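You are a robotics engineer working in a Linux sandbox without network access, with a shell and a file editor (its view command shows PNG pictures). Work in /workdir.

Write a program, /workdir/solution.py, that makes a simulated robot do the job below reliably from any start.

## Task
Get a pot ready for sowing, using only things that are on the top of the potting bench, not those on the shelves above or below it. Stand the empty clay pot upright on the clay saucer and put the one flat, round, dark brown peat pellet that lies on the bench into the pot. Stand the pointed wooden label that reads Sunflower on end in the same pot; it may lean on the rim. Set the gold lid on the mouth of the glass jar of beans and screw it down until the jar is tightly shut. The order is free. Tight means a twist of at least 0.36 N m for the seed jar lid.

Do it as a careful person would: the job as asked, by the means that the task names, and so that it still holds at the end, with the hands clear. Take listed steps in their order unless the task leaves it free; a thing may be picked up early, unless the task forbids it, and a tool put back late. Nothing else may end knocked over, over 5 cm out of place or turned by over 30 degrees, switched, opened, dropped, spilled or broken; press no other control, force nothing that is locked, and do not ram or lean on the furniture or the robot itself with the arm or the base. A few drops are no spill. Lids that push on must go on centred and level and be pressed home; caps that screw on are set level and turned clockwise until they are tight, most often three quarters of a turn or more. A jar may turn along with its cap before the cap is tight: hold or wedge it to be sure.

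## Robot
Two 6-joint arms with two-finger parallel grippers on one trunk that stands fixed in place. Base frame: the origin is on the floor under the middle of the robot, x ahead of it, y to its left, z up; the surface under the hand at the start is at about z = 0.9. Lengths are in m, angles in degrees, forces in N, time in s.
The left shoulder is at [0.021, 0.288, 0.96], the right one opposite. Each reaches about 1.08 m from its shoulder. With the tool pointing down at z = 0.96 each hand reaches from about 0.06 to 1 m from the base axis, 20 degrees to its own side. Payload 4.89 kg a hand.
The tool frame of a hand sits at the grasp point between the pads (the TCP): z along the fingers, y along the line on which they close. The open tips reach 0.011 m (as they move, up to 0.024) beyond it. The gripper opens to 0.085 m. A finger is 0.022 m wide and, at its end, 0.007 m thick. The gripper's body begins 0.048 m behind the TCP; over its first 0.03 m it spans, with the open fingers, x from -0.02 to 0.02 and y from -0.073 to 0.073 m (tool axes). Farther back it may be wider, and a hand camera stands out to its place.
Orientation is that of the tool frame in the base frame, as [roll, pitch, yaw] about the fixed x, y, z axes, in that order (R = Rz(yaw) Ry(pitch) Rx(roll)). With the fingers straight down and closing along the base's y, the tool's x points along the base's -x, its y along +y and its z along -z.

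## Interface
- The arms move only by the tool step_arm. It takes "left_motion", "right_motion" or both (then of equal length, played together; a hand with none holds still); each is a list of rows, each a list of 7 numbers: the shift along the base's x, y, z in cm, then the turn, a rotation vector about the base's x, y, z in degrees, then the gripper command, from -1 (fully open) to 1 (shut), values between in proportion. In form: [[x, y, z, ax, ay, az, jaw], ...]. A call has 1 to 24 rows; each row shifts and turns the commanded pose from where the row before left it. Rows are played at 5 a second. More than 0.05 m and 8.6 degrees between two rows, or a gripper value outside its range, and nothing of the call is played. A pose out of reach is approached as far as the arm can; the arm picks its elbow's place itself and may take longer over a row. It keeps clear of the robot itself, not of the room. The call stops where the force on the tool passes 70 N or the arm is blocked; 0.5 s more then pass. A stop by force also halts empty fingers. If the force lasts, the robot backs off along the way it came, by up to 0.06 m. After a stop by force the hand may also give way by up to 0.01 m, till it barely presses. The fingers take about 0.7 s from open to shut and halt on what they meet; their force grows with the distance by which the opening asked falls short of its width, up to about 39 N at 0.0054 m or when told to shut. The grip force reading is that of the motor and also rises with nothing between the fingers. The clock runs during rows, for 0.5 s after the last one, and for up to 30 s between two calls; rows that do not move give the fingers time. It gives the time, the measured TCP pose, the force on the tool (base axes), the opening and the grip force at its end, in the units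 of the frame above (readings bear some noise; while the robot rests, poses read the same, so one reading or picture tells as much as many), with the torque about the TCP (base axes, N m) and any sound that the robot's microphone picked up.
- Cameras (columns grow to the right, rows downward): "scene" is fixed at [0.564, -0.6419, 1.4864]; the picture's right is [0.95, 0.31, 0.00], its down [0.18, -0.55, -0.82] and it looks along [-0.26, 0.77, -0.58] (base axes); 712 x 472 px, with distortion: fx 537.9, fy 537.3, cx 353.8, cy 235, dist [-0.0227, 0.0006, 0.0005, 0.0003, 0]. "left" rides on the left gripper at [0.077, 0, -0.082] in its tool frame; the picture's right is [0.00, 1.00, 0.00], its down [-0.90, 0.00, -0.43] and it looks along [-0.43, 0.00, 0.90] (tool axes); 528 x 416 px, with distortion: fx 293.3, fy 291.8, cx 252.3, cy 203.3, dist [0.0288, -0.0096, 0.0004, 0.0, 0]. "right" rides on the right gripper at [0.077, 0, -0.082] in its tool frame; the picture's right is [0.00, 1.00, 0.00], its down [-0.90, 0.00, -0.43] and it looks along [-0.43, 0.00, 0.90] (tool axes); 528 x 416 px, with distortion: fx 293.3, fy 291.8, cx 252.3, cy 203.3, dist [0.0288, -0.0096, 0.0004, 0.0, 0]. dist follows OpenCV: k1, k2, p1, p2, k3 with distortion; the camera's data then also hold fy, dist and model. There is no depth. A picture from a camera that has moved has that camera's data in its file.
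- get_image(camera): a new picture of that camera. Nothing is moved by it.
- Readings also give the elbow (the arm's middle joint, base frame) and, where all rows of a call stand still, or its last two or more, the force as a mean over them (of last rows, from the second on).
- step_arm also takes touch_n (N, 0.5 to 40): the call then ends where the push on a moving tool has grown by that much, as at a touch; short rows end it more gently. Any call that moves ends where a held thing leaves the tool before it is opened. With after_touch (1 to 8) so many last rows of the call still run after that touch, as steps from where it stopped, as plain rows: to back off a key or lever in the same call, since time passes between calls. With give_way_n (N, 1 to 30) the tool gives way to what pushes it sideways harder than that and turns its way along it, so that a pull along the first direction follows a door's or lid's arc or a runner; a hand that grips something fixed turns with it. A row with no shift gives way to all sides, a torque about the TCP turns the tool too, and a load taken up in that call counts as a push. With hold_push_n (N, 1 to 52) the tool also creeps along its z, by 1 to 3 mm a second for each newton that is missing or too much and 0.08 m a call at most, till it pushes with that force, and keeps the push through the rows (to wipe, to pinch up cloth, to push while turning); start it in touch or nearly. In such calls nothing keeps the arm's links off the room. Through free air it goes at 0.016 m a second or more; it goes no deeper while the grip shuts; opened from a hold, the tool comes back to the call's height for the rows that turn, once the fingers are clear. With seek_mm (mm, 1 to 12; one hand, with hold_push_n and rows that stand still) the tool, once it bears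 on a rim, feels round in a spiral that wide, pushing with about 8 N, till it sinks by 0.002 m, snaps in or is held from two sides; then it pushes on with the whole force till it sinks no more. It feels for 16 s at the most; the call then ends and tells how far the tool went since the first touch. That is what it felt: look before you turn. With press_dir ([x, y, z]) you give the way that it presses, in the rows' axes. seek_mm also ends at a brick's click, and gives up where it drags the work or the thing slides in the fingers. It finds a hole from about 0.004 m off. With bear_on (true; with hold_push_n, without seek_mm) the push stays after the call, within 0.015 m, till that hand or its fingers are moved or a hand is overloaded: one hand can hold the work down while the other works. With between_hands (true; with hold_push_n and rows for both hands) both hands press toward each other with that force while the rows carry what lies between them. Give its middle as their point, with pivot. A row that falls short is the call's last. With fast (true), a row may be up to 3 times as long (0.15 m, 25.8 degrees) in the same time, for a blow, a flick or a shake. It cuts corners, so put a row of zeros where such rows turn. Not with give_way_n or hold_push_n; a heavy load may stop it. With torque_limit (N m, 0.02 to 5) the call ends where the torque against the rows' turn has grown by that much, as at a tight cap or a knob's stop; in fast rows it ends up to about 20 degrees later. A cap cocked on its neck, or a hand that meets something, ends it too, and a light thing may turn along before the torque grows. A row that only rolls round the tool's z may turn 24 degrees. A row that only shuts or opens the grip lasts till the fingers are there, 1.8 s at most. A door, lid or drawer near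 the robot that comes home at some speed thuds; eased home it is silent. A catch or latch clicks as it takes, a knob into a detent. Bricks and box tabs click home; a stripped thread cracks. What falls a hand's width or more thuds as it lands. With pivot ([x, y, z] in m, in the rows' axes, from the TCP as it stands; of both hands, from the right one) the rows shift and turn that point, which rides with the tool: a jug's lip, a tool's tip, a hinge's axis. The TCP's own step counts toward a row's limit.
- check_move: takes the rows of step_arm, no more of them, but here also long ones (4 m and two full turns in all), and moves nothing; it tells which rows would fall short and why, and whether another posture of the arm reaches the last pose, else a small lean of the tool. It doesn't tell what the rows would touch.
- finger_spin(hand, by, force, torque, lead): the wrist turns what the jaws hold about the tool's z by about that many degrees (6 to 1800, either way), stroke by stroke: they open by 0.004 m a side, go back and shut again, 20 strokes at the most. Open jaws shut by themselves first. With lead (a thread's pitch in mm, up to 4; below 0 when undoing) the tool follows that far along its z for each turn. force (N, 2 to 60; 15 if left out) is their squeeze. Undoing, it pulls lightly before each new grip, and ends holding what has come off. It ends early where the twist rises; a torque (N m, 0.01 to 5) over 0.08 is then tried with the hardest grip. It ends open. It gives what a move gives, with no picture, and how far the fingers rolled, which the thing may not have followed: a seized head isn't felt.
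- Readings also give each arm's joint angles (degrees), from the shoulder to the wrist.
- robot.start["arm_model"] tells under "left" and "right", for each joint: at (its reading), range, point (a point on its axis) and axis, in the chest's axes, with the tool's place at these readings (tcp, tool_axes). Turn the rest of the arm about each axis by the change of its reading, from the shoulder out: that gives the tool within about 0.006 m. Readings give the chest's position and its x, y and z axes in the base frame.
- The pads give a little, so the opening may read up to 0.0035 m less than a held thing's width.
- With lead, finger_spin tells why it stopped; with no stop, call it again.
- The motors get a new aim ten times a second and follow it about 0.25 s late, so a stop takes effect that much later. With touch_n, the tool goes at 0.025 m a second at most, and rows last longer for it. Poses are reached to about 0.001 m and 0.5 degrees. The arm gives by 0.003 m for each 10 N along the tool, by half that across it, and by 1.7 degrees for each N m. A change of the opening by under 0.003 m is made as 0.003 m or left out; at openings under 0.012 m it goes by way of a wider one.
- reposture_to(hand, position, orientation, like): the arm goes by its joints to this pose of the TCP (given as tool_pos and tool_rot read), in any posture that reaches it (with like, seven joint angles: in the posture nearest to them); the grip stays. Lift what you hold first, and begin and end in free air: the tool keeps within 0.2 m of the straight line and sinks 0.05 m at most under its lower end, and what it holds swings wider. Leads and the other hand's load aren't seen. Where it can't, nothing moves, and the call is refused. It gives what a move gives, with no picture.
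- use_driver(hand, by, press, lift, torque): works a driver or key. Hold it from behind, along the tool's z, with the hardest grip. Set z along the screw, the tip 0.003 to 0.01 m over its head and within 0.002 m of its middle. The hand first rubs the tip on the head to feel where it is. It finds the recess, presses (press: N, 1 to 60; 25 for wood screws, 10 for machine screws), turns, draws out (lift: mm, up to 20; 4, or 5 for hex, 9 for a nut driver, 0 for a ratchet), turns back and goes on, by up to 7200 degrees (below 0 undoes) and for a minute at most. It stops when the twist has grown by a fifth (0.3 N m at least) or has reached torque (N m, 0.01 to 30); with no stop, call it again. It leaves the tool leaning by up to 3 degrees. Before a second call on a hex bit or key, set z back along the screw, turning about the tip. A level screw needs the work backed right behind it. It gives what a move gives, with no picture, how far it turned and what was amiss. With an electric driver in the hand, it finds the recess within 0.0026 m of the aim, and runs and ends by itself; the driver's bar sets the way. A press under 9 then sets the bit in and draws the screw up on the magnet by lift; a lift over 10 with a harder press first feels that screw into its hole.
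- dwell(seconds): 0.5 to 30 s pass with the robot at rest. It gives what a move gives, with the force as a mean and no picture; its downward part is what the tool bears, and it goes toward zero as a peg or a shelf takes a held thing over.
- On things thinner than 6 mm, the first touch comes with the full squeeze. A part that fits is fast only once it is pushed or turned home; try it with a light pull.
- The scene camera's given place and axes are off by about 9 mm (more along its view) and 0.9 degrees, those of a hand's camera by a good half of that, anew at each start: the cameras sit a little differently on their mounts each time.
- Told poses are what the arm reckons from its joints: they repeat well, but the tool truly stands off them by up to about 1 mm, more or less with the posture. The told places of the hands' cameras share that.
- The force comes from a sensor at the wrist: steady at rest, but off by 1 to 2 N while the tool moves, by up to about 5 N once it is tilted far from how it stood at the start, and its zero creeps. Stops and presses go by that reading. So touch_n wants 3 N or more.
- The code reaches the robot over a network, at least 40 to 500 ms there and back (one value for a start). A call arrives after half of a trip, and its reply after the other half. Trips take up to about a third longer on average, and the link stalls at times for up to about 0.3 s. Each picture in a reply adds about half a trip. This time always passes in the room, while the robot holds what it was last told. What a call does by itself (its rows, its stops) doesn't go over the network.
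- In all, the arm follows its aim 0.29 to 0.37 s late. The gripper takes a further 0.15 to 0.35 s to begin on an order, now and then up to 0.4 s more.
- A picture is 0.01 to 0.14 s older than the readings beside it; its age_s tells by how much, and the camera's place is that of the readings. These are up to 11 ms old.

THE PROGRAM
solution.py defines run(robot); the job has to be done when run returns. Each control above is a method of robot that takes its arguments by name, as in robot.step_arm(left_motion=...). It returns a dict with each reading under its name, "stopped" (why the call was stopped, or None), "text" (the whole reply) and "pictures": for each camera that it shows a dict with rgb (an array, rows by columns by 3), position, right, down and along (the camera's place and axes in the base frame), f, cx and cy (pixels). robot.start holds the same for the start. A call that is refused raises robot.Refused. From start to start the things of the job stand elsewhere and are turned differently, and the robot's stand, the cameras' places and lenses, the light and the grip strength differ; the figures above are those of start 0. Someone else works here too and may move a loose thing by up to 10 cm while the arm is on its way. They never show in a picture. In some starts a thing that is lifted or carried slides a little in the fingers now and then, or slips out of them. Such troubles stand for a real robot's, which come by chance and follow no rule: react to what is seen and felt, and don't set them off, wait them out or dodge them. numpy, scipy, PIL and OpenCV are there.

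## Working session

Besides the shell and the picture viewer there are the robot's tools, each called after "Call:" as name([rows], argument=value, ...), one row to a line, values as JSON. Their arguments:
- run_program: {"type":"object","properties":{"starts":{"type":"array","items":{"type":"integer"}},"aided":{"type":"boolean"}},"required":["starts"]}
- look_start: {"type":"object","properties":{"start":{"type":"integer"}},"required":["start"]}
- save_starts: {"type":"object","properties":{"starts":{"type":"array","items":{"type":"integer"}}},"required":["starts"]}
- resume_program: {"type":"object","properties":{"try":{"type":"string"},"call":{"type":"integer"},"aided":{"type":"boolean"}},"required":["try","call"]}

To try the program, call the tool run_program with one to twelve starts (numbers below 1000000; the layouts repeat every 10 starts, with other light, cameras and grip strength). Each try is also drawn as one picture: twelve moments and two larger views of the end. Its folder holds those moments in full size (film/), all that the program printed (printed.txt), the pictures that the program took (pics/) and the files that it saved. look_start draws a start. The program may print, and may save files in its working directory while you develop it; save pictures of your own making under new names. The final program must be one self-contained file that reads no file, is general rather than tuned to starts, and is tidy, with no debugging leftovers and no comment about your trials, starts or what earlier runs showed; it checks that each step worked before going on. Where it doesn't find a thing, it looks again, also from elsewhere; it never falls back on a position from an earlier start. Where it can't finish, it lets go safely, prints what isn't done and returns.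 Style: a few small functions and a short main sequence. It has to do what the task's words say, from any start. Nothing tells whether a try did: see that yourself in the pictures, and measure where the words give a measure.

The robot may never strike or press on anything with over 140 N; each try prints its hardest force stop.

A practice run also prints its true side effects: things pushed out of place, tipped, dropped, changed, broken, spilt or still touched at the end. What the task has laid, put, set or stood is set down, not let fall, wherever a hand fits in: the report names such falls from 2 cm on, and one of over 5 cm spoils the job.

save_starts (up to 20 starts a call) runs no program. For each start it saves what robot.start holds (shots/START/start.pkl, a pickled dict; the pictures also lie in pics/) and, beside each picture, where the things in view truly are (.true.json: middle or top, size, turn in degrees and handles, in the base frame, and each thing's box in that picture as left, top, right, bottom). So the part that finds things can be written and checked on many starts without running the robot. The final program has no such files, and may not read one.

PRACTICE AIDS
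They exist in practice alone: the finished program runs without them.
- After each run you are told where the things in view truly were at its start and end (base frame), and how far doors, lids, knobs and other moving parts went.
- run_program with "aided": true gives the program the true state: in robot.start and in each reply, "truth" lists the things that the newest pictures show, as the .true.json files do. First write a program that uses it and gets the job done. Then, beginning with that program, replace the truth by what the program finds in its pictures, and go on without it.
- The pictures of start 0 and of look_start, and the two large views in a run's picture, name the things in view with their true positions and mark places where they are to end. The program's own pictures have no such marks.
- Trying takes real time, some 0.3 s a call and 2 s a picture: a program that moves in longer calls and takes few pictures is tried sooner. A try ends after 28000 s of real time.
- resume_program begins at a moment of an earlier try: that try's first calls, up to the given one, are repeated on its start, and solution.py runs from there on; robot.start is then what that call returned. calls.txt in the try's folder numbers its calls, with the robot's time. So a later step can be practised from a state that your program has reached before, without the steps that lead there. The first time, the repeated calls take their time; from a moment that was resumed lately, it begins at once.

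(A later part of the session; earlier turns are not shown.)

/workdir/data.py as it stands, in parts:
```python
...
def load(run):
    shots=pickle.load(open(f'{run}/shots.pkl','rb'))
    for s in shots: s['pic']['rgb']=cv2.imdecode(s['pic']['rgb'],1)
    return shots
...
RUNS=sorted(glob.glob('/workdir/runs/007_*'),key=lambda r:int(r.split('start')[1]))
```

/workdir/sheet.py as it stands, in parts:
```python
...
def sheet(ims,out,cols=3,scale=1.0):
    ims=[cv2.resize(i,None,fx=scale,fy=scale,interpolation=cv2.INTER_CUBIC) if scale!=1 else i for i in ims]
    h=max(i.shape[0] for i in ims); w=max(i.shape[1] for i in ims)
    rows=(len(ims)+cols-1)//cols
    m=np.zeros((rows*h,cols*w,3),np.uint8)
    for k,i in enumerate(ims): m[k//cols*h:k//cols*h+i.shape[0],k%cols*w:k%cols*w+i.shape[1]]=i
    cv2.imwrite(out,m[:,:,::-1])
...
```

View /workdir/view/a.png

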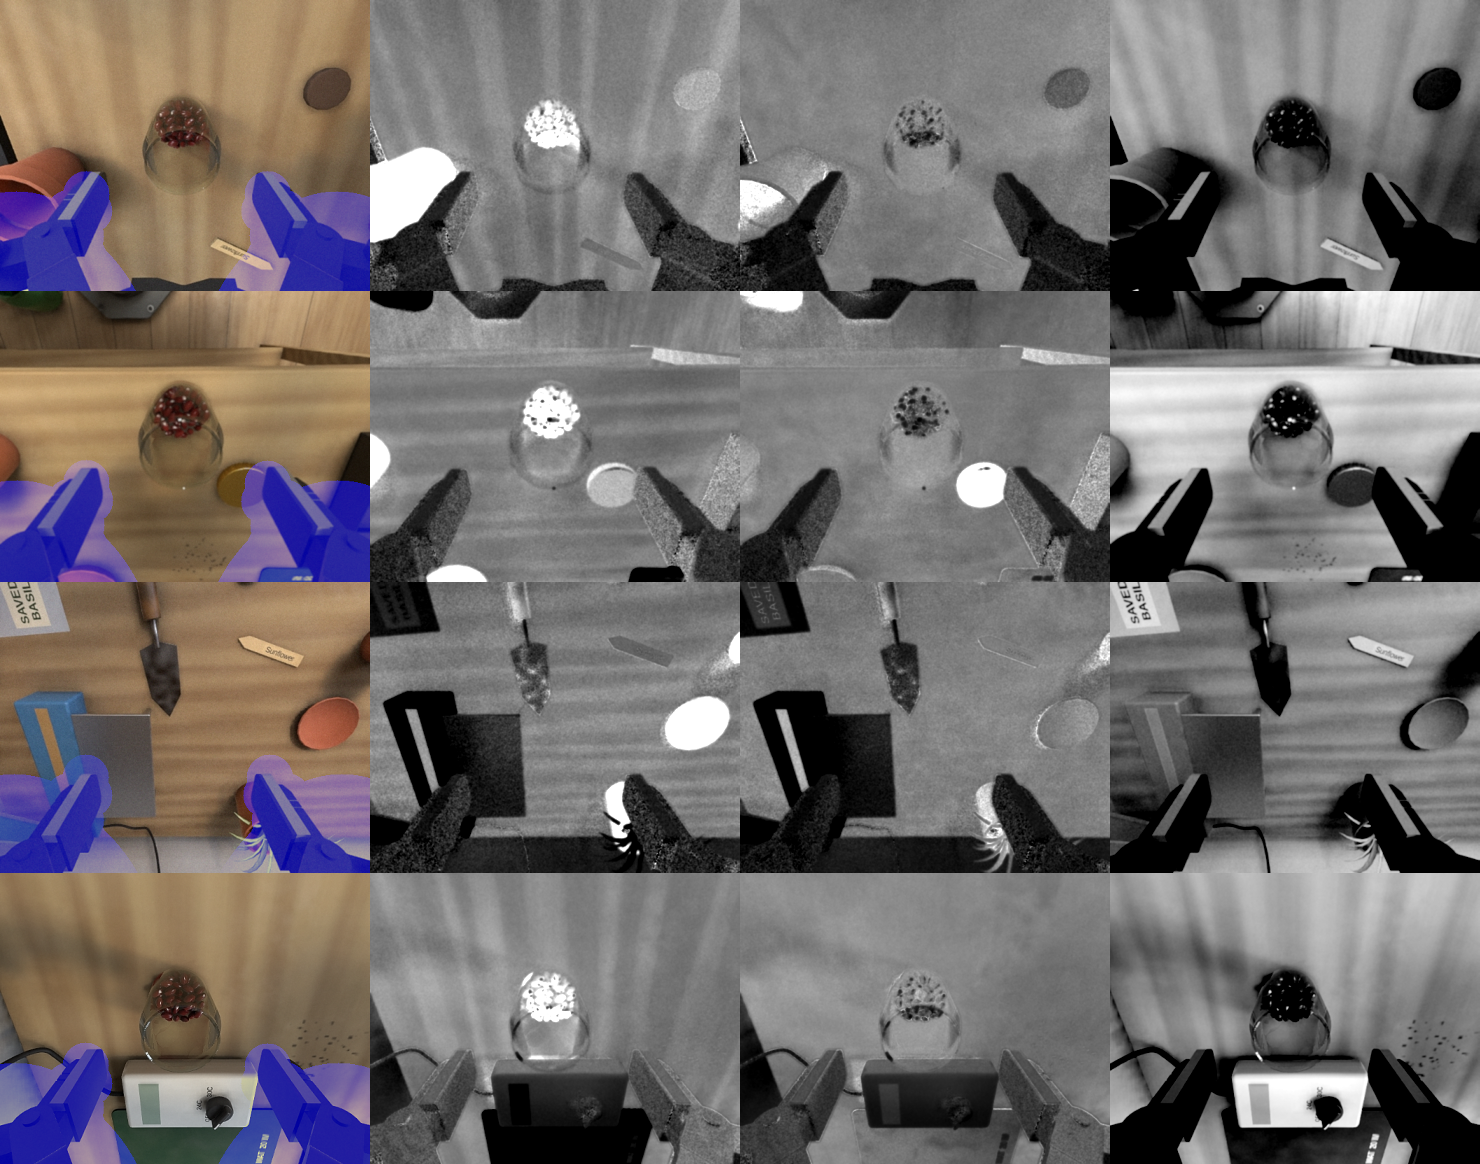

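```bash
cd /workdir && ls -la . src exp runs view && cat src/00_head.py src/10_view.py
```

```text
.:
total 68
drwxr-xr-x  9 agent agent  4096 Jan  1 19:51 .
drwxr-xr-x 22 root  root   4096 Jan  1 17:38 ..
-rw-r--r--  1 agent agent   737 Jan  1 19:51 data.py
drwxr-xr-x  2 agent agent  4096 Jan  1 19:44 exp
-rw-r--r--  1 agent agent   342 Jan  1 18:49 mont.py
-rw-r--r--  1 agent agent   326 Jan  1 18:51 mont2.py
drwxr-xr-x  2 agent agent  4096 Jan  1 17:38 pics
drwxr-xr-x 19 agent agent  4096 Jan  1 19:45 runs
-rw-r--r--  1 agent agent   614 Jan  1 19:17 sheet.py
drwxr-xr-x 22 agent agent  4096 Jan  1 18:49 shots
-rw-r--r--  1 agent agent 15517 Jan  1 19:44 solution.py
drwxr-xr-x  2 agent agent  4096 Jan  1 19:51 src
drwxr-xr-x  3 agent agent  4096 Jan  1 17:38 start0
drwxr-xr-x  2 agent agent  4096 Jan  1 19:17 view

exp:
total 36
drwxr-xr-x 2 agent agent 4096 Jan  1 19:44 .
drwxr-xr-x 9 agent agent 4096 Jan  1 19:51 ..
-rw-r--r-- 1 agent agent 2163 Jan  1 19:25 base.py
-rw-r--r-- 1 agent agent 1292 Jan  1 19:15 e1.py
-rw-r--r-- 1 agent agent 1169 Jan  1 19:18 e2.py
-rw-r--r-- 1 agent agent 3288 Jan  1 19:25 e3.py
-rw-r--r-- 1 agent agent 2002 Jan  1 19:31 e4.py
-rw-r--r-- 1 agent agent 2871 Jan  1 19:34 e5.py
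-rw-r--r-- 1 agent agent 1768 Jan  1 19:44 e6.py

runs:
total 76
drwxr-xr-x 19 agent agent 4096 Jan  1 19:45 .
drwxr-xr-x  9 agent agent 4096 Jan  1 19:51 ..
drwxr-xr-x  4 agent agent 4096 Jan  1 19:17 002_start0
drwxr-xr-x  4 agent agent 4096 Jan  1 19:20 003_start0
drwxr-xr-x  4 agent agent 4096 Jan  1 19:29 004_start0
drwxr-xr-x  4 agent agent 4096 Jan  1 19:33 005_start0
drwxr-xr-x  4 agent agent 4096 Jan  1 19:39 006_start0
drwxr-xr-x  4 agent agent 4096 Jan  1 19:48 007_start1
drwxr-xr-x  4 agent agent 4096 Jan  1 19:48 007_start10
drwxr-xr-x  4 agent agent 4096 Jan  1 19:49 007_start11
drwxr-xr-x  4 agent agent 4096 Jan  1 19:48 007_start12
drwxr-xr-x  4 agent agent 4096 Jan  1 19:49 007_start2
drwxr-xr-x  4 agent agent 4096 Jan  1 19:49 007_start3
drwxr-xr-x  4 agent agent 4096 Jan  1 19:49 007_start4
drwxr-xr-x  4 agent agent 4096 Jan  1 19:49 007_start5
drwxr-xr-x  4 agent agent 4096 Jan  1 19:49 007_start6
drwxr-xr-x  4 agent agent 4096 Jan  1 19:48 007_start7
drwxr-xr-x  4 agent agent 4096 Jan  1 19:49 007_start8
drwxr-xr-x  4 agent agent 4096 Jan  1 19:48 007_start9

src:
total 32
drwxr-xr-x 2 agent agent 4096 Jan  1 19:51 .
drwxr-xr-x 9 agent agent 4096 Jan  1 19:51 ..
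-rw-r--r-- 1 agent agent 1517 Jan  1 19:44 00_head.py
-rw-r--r-- 1 agent agent 2973 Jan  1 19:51 10_view.py
-rw-r--r-- 1 agent agent 7029 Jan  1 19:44 20_arm.py
-rw-r--r-- 1 agent agent 5203 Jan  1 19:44 30_room.py

view:
total 13428
drwxr-xr-x 2 agent agent    4096 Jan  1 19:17 .
drwxr-xr-x 9 agent agent    4096 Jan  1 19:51 ..
-rw-r--r-- 1 agent agent 2382201 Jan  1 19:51 a.png
-rw-r--r-- 1 agent agent 1816967 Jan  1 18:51 hand_a.png
-rw-r--r-- 1 agent agent 1776338 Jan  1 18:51 hand_b.png
-rw-r--r-- 1 agent agent 1828751 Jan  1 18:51 hand_c.png
-rw-r--r-- 1 agent agent 1995067 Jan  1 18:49 scene_a.png
-rw-r--r-- 1 agent agent 1992430 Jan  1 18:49 scene_b.png
-rw-r--r-- 1 agent agent 1935945 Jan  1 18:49 scene_c.png
"""Prepare a pot for sowing and shut the bean jar, with two arms and their hand cameras.

A pose is [x, y, z, yaw, tilt]: the fingers always close along a level line, yaw is their heading and
tilt their lean from straight down towards that heading. The camera is behind or below the fingers.
"""
import cv2
import numpy as np
from scipy import ndimage
from scipy.optimize import least_squares
from scipy.spatial.transform import Rotation

BENCH = 0.9                        # height of the bench top
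SHELF_X, SHELF_Z = 0.64, 1.334     # beyond this x a shelf may hang this low
WORK_AREA = (0.26, 0.88, -0.50, 0.48)
HOVER = 1.022                      # tool height that clears all things and still fits under the shelf
OPEN = 0.085
UP = np.array([0.0, 0.0, 1.0])

# Outlines of the round things: (radius, height over the foot) of their rings.
RINGS = {
    "pot": [(0.026, 0.0), (0.040, 0.058), (0.040, 0.074)],
    "saucer": [(0.036, 0.0), (0.052, 0.014)],
    "pellet": [(0.020, 0.0), (0.020, 0.009)],
    "lid": [(0.029, 0.0), (0.029, 0.012)],
    "jar": [(0.030, 0.0), (0.030, 0.075), (0.027, 0.088)],
}
LABEL_LENGTH, LABEL_WIDTH, LABEL_POINT = 0.110, 0.018, 0.016


class Setback(Exception):
    """A step did not go as planned and has to be tried again."""


def heading(degrees):
    a = np.radians(degrees)
    return np.stack([np.cos(a), np.sin(a), np.zeros_like(a)], -1)


def wrap(degrees):
    return (degrees + 180.0) % 360.0 - 180.0


def gap(a, b):
    return float(np.hypot(a[0] - b[0], a[1] - b[1]))


# ---------------------------------------------------------------- pictures

class View:
    """A picture of a hand camera: how base points fall into it, and its colours against the bench's wood."""

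    def __init__(self, picture, hand):
        self.picture, self.hand = picture, hand
        self.aim(hand.mount)
        logs = np.log(cv2.GaussianBlur(picture["rgb"].astype(np.float32), (0, 0), 0.8) + 4.0)
        self.hidden = np.zeros(logs.shape[:2], np.float32)
        axes = hand.turn.as_matrix()
        for *centre, radius in np.vstack([hand_balls(hand.width), hand.load]):
            centre = hand.read("tool_pos") + axes @ centre
            depth = (centre - self.eye) @ self.axes[2]
            if depth > 0.04:
                size = picture["f"] * (radius + 0.005) * np.linalg.norm(centre - self.eye) / depth**2
                cv2.circle(self.hidden, [int(v) for v in self.project(centre)], int(size), 1.0, -1)
        colour = np.dstack([logs[..., 0] - logs[..., 1], logs[..., 1] - logs[..., 2], logs.mean(-1)])
        on_bench = self.sample(np.dstack([colour, self.hidden]), plane((0.38, 0.85, -0.4, 0.3), 0.008, BENCH), 1.0)
        on_bench = on_bench[on_bench[..., 3] < 0.5][:, :3]
        if hand.wood is None:
            hand.wood = np.median(on_bench[:, :2], axis=0)
        wooden = np.abs(on_bench[:, :2] - hand.wood).max(1) < 0.12
        wood = np.median(on_bench[wooden], axis=0) if wooden.sum() > 50 else np.r_[hand.wood, np.median(colour[..., 2])]
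        self.red, self.yellow, self.light = np.moveaxis((colour - wood).astype(np.float32), -1, 0)

    def aim(self, mount):
        told = np.array([self.picture[name] for name in ("right", "down", "along")])
        self.eye = self.picture["position"] + mount[:3] @ told
        self.axes = Rotation.from_rotvec(mount[3:]).as_matrix() @ told

    def project(self, points):
        lens = self.picture
        x, y, z = np.moveaxis((points - self.eye) @ self.axes.T, -1, 0)
        z = np.maximum(z, 1e-4)
        x, y = x / z, y / z
        k1, k2, p1, p2, k3 = lens["dist"]
        r2 = np.minimum(x * x + y * y, 2.0)
        scale = 1 + r2 * (k1 + r2 * (k2 + r2 * k3))
        x, y = np.clip(x, -5, 5), np.clip(y, -5, 5)
        x, y = x * scale + 2 * p1 * x * y + p2 * (r2 + 2 * x * x), y * scale + p1 * (r2 + 2 * y * y) + 2 * p2 * x * y
        return np.stack([lens["f"] * x + lens["cx"], lens["fy"] * y + lens["cy"]], -1)

    def sample(self, image, points, outside=0.0):
        """The image's values at a grid (rows, columns, 3) of base points."""
        pixels = self.project(points).astype(np.float32)
        return cv2.remap(image, pixels, None, cv2.INTER_LINEAR, borderValue=(outside,) * 4)

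    def sees(self, points):
        return self.sample(self.hidden, points, 1.0) < 0.01


def plane(area, cell, z):
    x, y = np.meshgrid(np.arange(area[0], area[1], cell), np.arange(area[2], area[3], cell), indexing="ij")
    return np.stack([x, y, np.full_like(x, z)], -1)
```

```bash
cd /workdir && cat src/20_arm.py src/30_room.py data.py
```

```text
# ---------------------------------------------------------------- arm model

def tool_axes(poses):
    """Rotation matrices (columns: the tool's x, y, z) of poses."""
    ahead, tilt = heading(poses[..., 3]), np.radians(poses[..., 4:5])
    y, z = np.cross(UP, ahead), ahead * np.sin(tilt) - UP * np.cos(tilt)
    return np.stack([np.cross(y, z), y, z], -1)


def tip_reach(opening):
    """How far the fingertips reach beyond the TCP."""
    return np.interp(opening, [0.018, 0.03, 0.04, 0.058, 0.07, 0.085], [0.0243, 0.0237, 0.0225, 0.0192, 0.0161, 0.0106])


def hand_balls(opening):
    """The gripper, its camera and the wrist as balls (x, y, z, radius) in the tool frame."""
    half, tip = opening / 2, tip_reach(opening)
    balls = [(0, 0, -0.075, 0.025), (-0.044, 0, -0.107, 0.022), (0.083, 0, -0.094, 0.019)]
    balls += [(0, 0, z, 0.041) for z in (-0.125, -0.16, -0.2, -0.235, -0.261)]
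    for s in (-1, 1):
        balls += [(x, s * (half + 0.005), z, 0.006) for x in (-0.006, 0.006) for z in (tip - 0.006, tip - 0.022)]
        balls += [(0, s * (half + 0.013), -0.038, 0.019), (0, s * 0.05, -0.058, 0.021), (0, s * 0.048, -0.082, 0.021)]
    return np.array(balls)


def arm_balls(sign, poses, tool_balls):
    """Centres and radii of balls that cover an arm at poses, and how far (m) its joints are from their limits."""
    axes = tool_axes(poses)
    shoulder = np.array([0.06, 0.42 * sign, 0.96])
    wrist = poses[..., :3] - 0.242 * axes[..., 2]
    out = wrist - shoulder
    offset = np.arcsin(np.clip(0.134 / np.hypot(out[..., 0], out[..., 1]), -1, 1))
    radial = heading(np.degrees(np.arctan2(out[..., 1], out[..., 0]) + sign * offset))
    inward = sign * np.cross(radial, UP)
    link = sign * np.cross(inward, axes[..., 2])
    bend = np.linalg.norm(link, axis=-1)
    link = link / bend[..., None]
    knuckle = wrist - 0.1 * link
    forearm_end = knuckle - 0.127 * inward
    far, high = np.sum((forearm_end - shoulder) * radial, -1), forearm_end[..., 2] - shoulder[2]
    span = np.hypot(far, high)
    lift = np.arctan2(high, far) + np.arccos(np.clip((span**2 + 0.425**2 - 0.392**2) / (0.85 * span), -1, 1))
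    elbow = shoulder + 0.425 * (np.cos(lift)[..., None] * radial + np.sin(lift)[..., None] * UP)
    roll = np.arccos(np.clip(-np.sum(axes[..., 0] * link, -1), -1, 1))
    slack = np.min([0.808 - span, span - 0.2, far - 0.1, (bend - 0.3) / 4, (np.radians(168) - roll) / 2], axis=0)
    upper = 0.138 * inward
    tubes = [(wrist, knuckle, 2, 0.045), (knuckle, forearm_end, 3, 0.048), (forearm_end, elbow, 7, 0.046),
             (elbow, elbow + upper, 2, 0.064), (elbow + upper, shoulder + upper, 5, 0.062)]
    links = np.stack([a + (b - a) * (i + 1) / n for a, b, n, _ in tubes for i in range(n)], -2)
    hand = poses[..., None, :3] + np.einsum("...ij,kj->...ki", axes, tool_balls[:, :3])
    radii = np.r_[tool_balls[:, 3], [r for _, _, n, r in tubes for _ in range(n)]]
    return np.concatenate([hand, links], -2), radii, slack


def between(waypoints, count):
    """Poses spread along the straight pieces through waypoints (..., n, 5), count to a piece."""
    share = np.linspace(0, 1, count + 1)[1:, None]
    starts, ends = waypoints[..., :-1, None, :], waypoints[..., 1:, None, :]
    return (starts + (ends - starts) * share).reshape(*waypoints.shape[:-2], -1, 5)


class Hand:
    """One arm: its readings, its straight moves and its camera."""

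    def __init__(self, robot, side):
        self.robot, self.side, self.sign = robot, side, 1 if side == "left" else -1
        self.reply = robot.start
        self.asked_width = OPEN
        self.load = np.zeros((0, 4))       # balls that cover what it holds, in the tool frame
        self.mount = np.zeros(6)           # correction of the camera's place and turn, in its own axes
        self.calibrated = False
        self.wood = None                   # the bench's colour as this camera shows it

    def read(self, name):
        return np.array(self.reply[f"{self.side}_{name}"])

    @property
    def width(self):
        return float(self.read("grip_width"))

    @property
    def turn(self):
        return Rotation.from_euler("xyz", self.read("tool_rot"), degrees=True)

    @property
    def pose(self):
        _, y, z = self.turn.as_matrix().T
        yaw = np.degrees(np.arctan2(-y[0], y[1]))
        return self.unwound([*self.read("tool_pos"), yaw, np.degrees(np.arctan2(z @ heading(yaw), -z[2]))])

    def unwound(self, pose):
        """The pose with its yaw counted so that turning to it does not cross the wrist's stop."""
        pose = np.array(pose, float)
        dx, dy = pose[..., 0] - 0.06, pose[..., 1] - 0.42 * self.sign
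        middle = np.degrees(np.arctan2(dy, dx) + self.sign * np.arcsin(np.clip(0.134 / np.hypot(dx, dy), -1, 1)))
        pose[..., 3] = middle + wrap(pose[..., 3] - middle)
        return pose

    def balls(self, poses, opening=None):
        opening = self.width if opening is None else opening
        return arm_balls(self.sign, poses, np.vstack([hand_balls(opening), self.load]))

    def play(self, steps, **options):
        """Play rows (shift in m, turn in degrees). Returns why the robot stopped early, or None."""
        jaw = float(np.clip(1 - 2 * self.asked_width / OPEN, -1, 1))
        rows = [[*(100 * float(v) for v in step[:3]), *map(float, step[3:]), jaw] for step in steps]
        for first in range(0, len(rows), 24):
            self.reply = self.robot.step_arm(**{f"{self.side}_motion": rows[first:first + 24]}, **options)
            if self.reply["stopped"]:
                break
        return self.reply["stopped"]

    def move(self, goal, pace=0.03, turn_pace=7.0, **options):
        """Go straight to a pose by at most pace (m) and turn_pace (degrees) a row."""
        start, goal = self.pose, self.unwound(goal)
        change = goal - start
        count = int(max(np.linalg.norm(change[:3]) / pace, np.linalg.norm(change[3:]) / turn_pace)) + 1
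        poses = np.vstack([start, between(np.array([start, goal]), count)])
        turns = Rotation.concatenate([self.turn, Rotation.from_matrix(tool_axes(poses[1:]))])
        spins = (turns[1:] * turns[:-1].inv()).as_rotvec(degrees=True)
        return self.play(np.hstack([np.diff(poses[:, :3], axis=0), spins]), **options)

    def glide(self, goal, pace=0.03, exact=False):
        """A move that must not meet anything."""
        for _ in range(3 if exact else 1):
            stopped = self.move(goal, pace)
            if stopped:
                raise Setback(stopped)
            if np.linalg.norm(self.pose[:3] - goal[:3]) < 0.0004:
                break

    def feel(self, goal, pace=0.002, force=4.0):
        """Go slowly towards a pose. Returns whether the tool touched something on the way."""
        return bool(self.move(goal, pace, touch_n=force))

    def grip(self, width):
        self.asked_width = width
        self.play(np.zeros((1, 6)))
        return self.width


def shifted(pose, offset):
    return np.array(pose, float) + np.r_[offset, 0.0, 0.0]


# ---------------------------------------------------------------- keeping clear

GRID_ORIGIN, GRID_CELL, GRID_SHAPE = np.array([0.20, -0.70, BENCH]), 0.01, (80, 140, 30)


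class Room:
    """Both hands and what is known of the bench: the things of the job and the clutter round them."""

    def __init__(self, robot):
        self.left, self.right = Hand(robot, "left"), Hand(robot, "right")
        self.places = {}                               # name -> [x, y, z of the foot, yaw]
        self.clutter = np.ones(GRID_SHAPE)             # distance from each cell to other things on the bench
        self.random = np.random.default_rng(0)

    def other(self, hand):
        return self.right if hand is self.left else self.left

    def posts(self, ignore):
        """The things of the job as upright cylinders (x, y, radius, top)."""
        posts = []
        for name, (x, y, z, _) in self.places.items():
            if name in ignore:
                continue
            if name in RINGS:
                posts.append((x, y, max(r for r, _ in RINGS[name]), z + RINGS[name][-1][1] + 0.005 * (name == "jar")))
            elif z > BENCH + 0.005:
                posts.append((x, y, 0.055, z + LABEL_LENGTH))
        return posts

    def clearance(self, hand, poses, ignore=(), opening=None, other_pose=None):
        """Least distance (m) of an arm at poses from the sure obstacles, and from the roughly known clutter."""
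        centres, radii, slack = hand.balls(poses, opening)
        x, y, z = np.moveaxis(centres, -1, 0)
        under, before = SHELF_Z - z, SHELF_X - x
        shelf = np.where((under > 0) & (before > 0), np.hypot(under, before), np.maximum(under, before))
        room = np.minimum(shelf + 0.008, np.minimum(0.89 - x, 0.66 - np.abs(y) + np.maximum(0.25 - x, 0)))
        room = np.minimum(room, z - BENCH + 0.008 * (radii < 0.015) + np.maximum(0.2 - x, 0))
        for px, py, radius, top in self.posts(ignore):
            beside, above = np.hypot(x - px, y - py) - radius, z - top
            room = np.minimum(room, np.where((beside > 0) & (above > 0), np.hypot(beside, above), np.maximum(beside, above)))
        if "arm" not in ignore:
            other = self.other(hand)
            for centre, radius in zip(*other.balls(other.pose if other_pose is None else other_pose)[:2]):
                if radius > 0.015:
                    room = np.minimum(room, np.linalg.norm(centres - centre, axis=-1) - radius - 0.01)
        cells = np.moveaxis((centres - GRID_ORIGIN) / GRID_CELL - 0.5, -1, 0)
        clutter = ndimage.map_coordinates(self.clutter, cells, order=1, mode="nearest") + np.maximum(cells[2] - GRID_SHAPE[2], 0) * GRID_CELL
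        return np.minimum((room - radii).min(-1), slack + 0.008), (clutter - radii).min(-1)

    def risk(self, hand, poses, **conditions):
        """0 for poses with room to spare, about 1 at a touch, and growing fast beyond."""
        sure, rough = self.clearance(hand, poses, **conditions)
        return np.maximum(1 - sure / 0.015, 0)**2 + 0.3 * np.maximum(1 - rough / 0.015, 0)**2 + 10.0 * (sure < 0)

    def route(self, hand, goal, ignore=(), climb_cost=0.0):
        """Waypoints of a clear way to a pose: straight, or bent at two points found by a random search."""
        start, goal = hand.pose, hand.unwound(goal)
        count = int(max(np.linalg.norm((goal - start)[:3]) / 0.04, np.abs(goal - start)[3:].max() / 18, 6))
        best = start + (goal - start) * np.linspace(0, 1, 4)[:, None]
        ends = self.risk(hand, np.array([start, goal]), ignore=ignore)
        if self.risk(hand, between(best, count), ignore=ignore).max() <= ends.min() + 0.02 and not climb_cost:
            return [goal]
        for spread in (1.0, 1.0, 0.6, 0.4, 0.25, 0.15, 0.08):
            ways = np.repeat(best[None], 120, 0)
            noise = self.random.normal(size=(119, 2, 5)) * (self.random.random((119, 2, 5)) < 0.6)
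            ways[1:, 1:3] += noise * spread * [0.12, 0.12, 0.05, 45, 25]
            ways[..., 4] = np.clip(ways[..., 4], *sorted((start[4], goal[4])))
            ways[:, 1:3] = hand.unwound(ways[:, 1:3])
            poses = between(ways, count)
            pieces = np.linalg.norm(np.diff(ways, axis=1) * [1, 1, 1, 0.001, 0.002], axis=-1)
            along = np.repeat(pieces / count, count, 1)
            risks = self.risk(hand, poses, ignore=ignore)
            cost = (along * (1 + 20 * risks + climb_cost * (poses[..., 2] - BENCH))).sum(1) + risks.max(1)
            best = ways[cost.argmin()]
        sure = self.clearance(hand, np.vstack([start, between(best, 2 * count)]), ignore=ignore)[0]
        if sure.min() < min(sure[0], 0) - 0.001:
            raise Setback(f"no clear way for the {hand.side} hand")
        return best[1:]

    def go(self, hand, goal, ignore=(), pace=0.035, exact=False, climb_cost=0.0):
        *bends, last = self.route(hand, goal, ignore, climb_cost)
        for waypoint in bends:
            hand.glide(waypoint, pace)
        hand.glide(last, pace, exact)

    def park(self, hand):
        spot = np.array([0.34, 0.40 * hand.sign, 1.16, 0.0, 0.0])
        if np.linalg.norm(hand.pose[:3] - spot[:3]) > 0.02:
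            self.go(hand, spot, pace=0.045)

import pickle, glob, cv2, numpy as np, types, sys
src=''.join(open(f).read() for f in sorted(glob.glob('/workdir/src/*.py')))
S=types.ModuleType('S'); exec(compile(src,'src','exec'),S.__dict__)
class FakeRobot: start={}
def load(run):
    shots=pickle.load(open(f'{run}/shots.pkl','rb'))
    for s in shots: s['pic']['rgb']=cv2.imdecode(s['pic']['rgb'],1)
    return shots
def hands(): return {k:S.Hand(FakeRobot,k) for k in ('left','right')}
def view(s,H):
    h=H[s['side']]; h.reply={f"{h.side}_tool_pos":s['pos'],f"{h.side}_tool_rot":s['rot'],f"{h.side}_grip_width":s['width']}
    h.load=s.get('load',np.zeros((0,4)))
    return S.View(s['pic'],h)
RUNS=sorted(glob.glob('/workdir/runs/007_*'),key=lambda r:int(r.split('start')[1]))
```

```bash
cd /workdir && cat exp/e6.py; cat sheet.py; cat shots/0/pics/000_left.true.json | head -120
```

```text
import pickle, time
NAMES = {'clay pot': 'pot', 'clay saucer': 'saucer', 'peat pellet': 'pellet', 'plant label': 'label', 'seed jar': 'jar', 'seed jar lid': 'lid'}
def run(robot):
    room = Room(robot); shots = []
    def note(r):
        out = {}
        for t in r['truth']:
            if t['name'] in NAMES and 0.89 < t['centre'][2] < 1.1 and abs(t['centre'][1]) < 0.6:
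                out[NAMES[t['name']]] = room.places[NAMES[t['name']]] = [*t['centre'][:2], t['foot_top_z'][0], t['yaw'] + 180]
        return out
    note(robot.start)
    def snap(h, tag):
        r = robot.get_image(camera=h.side); seen = note(r)
        p = dict(r['pictures'][h.side]); p['rgb'] = cv2.imencode('.png', p['rgb'])[1]
        shots.append(dict(tag=tag, side=h.side, pos=h.read('tool_pos'), rot=h.read('tool_rot'), width=h.width, pic=p, truth=dict(room.places), seen=seen))
    t0 = time.time()
    room.park(room.right)
    for h in (room.left, room.right):
        for x, y in ((0.38, 0.32), (0.54, 0.30), (0.54, 0.04), (0.38, 0.04)):
            room.go(h, [x, y * h.sign, 1.17, 0, 0], pace=0.045); snap(h, 'survey')
        room.park(h)
    for h, names in ((room.left, ('lid', 'jar')), (room.right, ('pot', 'saucer', 'pellet', 'label'))):
        for n in names:
            for k, (yaw, z, dx, dy) in enumerate(((0, HOVER, 0, 0), (0, HOVER, 0, 0), (-90, HOVER, 0, 0), (90, HOVER, 0, 0), (45, HOVER, .03, .04), (0, 0.96, 0, 0))):
                if z < 1 and n in ('jar', 'pot'): continue
                c = room.places[n]
                try: room.go(h, [c[0] + dx, c[1] + dy, z, yaw, 0], pace=0.045); snap(h, n)
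                except Setback as e: print(n, k, e)
        room.park(h)
    print('real', time.time() - t0)
    pickle.dump(shots, open('shots.pkl', 'wb'))
import pickle,cv2,numpy as np,sys
def sheet(ims,out,cols=3,scale=1.0):
    ims=[cv2.resize(i,None,fx=scale,fy=scale,interpolation=cv2.INTER_CUBIC) if scale!=1 else i for i in ims]
    h=max(i.shape[0] for i in ims); w=max(i.shape[1] for i in ims)
    rows=(len(ims)+cols-1)//cols
    m=np.zeros((rows*h,cols*w,3),np.uint8)
    for k,i in enumerate(ims): m[k//cols*h:k//cols*h+i.shape[0],k%cols*w:k%cols*w+i.shape[1]]=i
    cv2.imwrite(out,m[:,:,::-1])
if __name__=='__main__':
    out=sys.argv[1]; cols=int(sys.argv[2]); sc=float(sys.argv[3])
    sheet([cv2.imread(f)[:,:,::-1] for f in sys.argv[4:]],out,cols,sc)
{"time_s": 0.0, "things": [{"name": "clay pot", "centre": [0.355, -0.059, 0.937], "size": [0.08, 0.069, 0.074], "yaw": -105.0, "tilt": 0, "foot_top_z": [0.9, 0.974], "box": [-26, -7, 86, 90]}, {"name": "clay saucer", "centre": [0.583, -0.063, 0.907], "size": [0.104, 0.104, 0.014], "yaw": 156.0, "tilt": 0, "foot_top_z": [0.9, 0.914], "box": [61, 189, 134, 250]}, {"name": "peat pellet", "centre": [0.458, 0.039, 0.904], "size": [0.04, 0.04, 0.009], "yaw": -153.0, "tilt": 0, "foot_top_z": [0.9, 0.909], "box": [141, 120, 172, 150]}, {"name": "plant label", "centre": [0.401, -0.202, 0.901], "size": [0.11, 0.018, 0.003], "yaw": -90.0, "tilt": 0, "foot_top_z": [0.9, 0.903], "box": [-25, 81, 1, 97]}, {"name": "seed jar", "centre": [0.547, 0.082, 0.944], "size": [0.06, 0.06, 0.088], "yaw": -62.0, "tilt": 0, "foot_top_z": [0.9, 0.988], "box": [162, 176, 216, 242]}, {"name": "seed jar lid", "centre": [0.45, 0.25, 0.906], "size": [0.058, 0.058, 0.012], "yaw": -180.0, "tilt": 0, "foot_top_z": [0.9, 0.912], "box": [292, 105, 338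, 152]}, {"name": "heat mat dial", "centre": [0.712, 0.258, 0.94], "handles": [[0.712, 0.258, 0.944]], "moves": "turns", "axis": [0.0, 0.0, -1.0], "pivot": [0.712, 0.258, 0.932], "now": -60.0, "shut_open": [-60.0, 60.0], "box": [301, 288, 320, 308]}, {"name": "seedling tray", "centre": [0.46, 0.47, 0.934], "size": [0.154, 0.214, 0.069], "yaw": -180.0, "tilt": 0, "foot_top_z": [0.9, 0.969], "box": [387, 71, 530, 198]}, {"name": "garden trowel", "centre": [0.478, -0.38, 0.913], "size": [0.265, 0.06, 0.026], "yaw": -172.0, "tilt": 0, "foot_top_z": [0.9, 0.926]}]}
```

```bash
cd /workdir && cat > t1.py <<'E'
from data import *
from sheet import sheet
sh=load(RUNS[0])
sheet([s['pic']['rgb'] for s in sh[:8]],'view/a.png',4)
sheet([s['pic']['rgb'] for s in sh[8:]],'view/b.png',6,0.6)
print([(s['tag']) for s in sh])
print(sh[0]['pic'].keys())
E
python3 t1.py
```

```text
['survey', 'survey', 'survey', 'survey', 'survey', 'survey', 'survey', 'survey', 'lid', 'lid', 'lid', 'lid', 'lid', 'lid', 'jar', 'jar', 'jar', 'jar', 'jar', 'pot', 'pot', 'pot', 'pot', 'pot', 'saucer', 'saucer', 'saucer', 'saucer', 'saucer', 'saucer', 'pellet', 'pellet', 'pellet', 'pellet', 'pellet', 'pellet', 'label', 'label', 'label', 'label', 'label', 'label']
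dict_keys(['position', 'right', 'down', 'along', 'f', 'cx', 'cy', 'fy', 'dist', 'model', 'age_s', 'rgb'])
```

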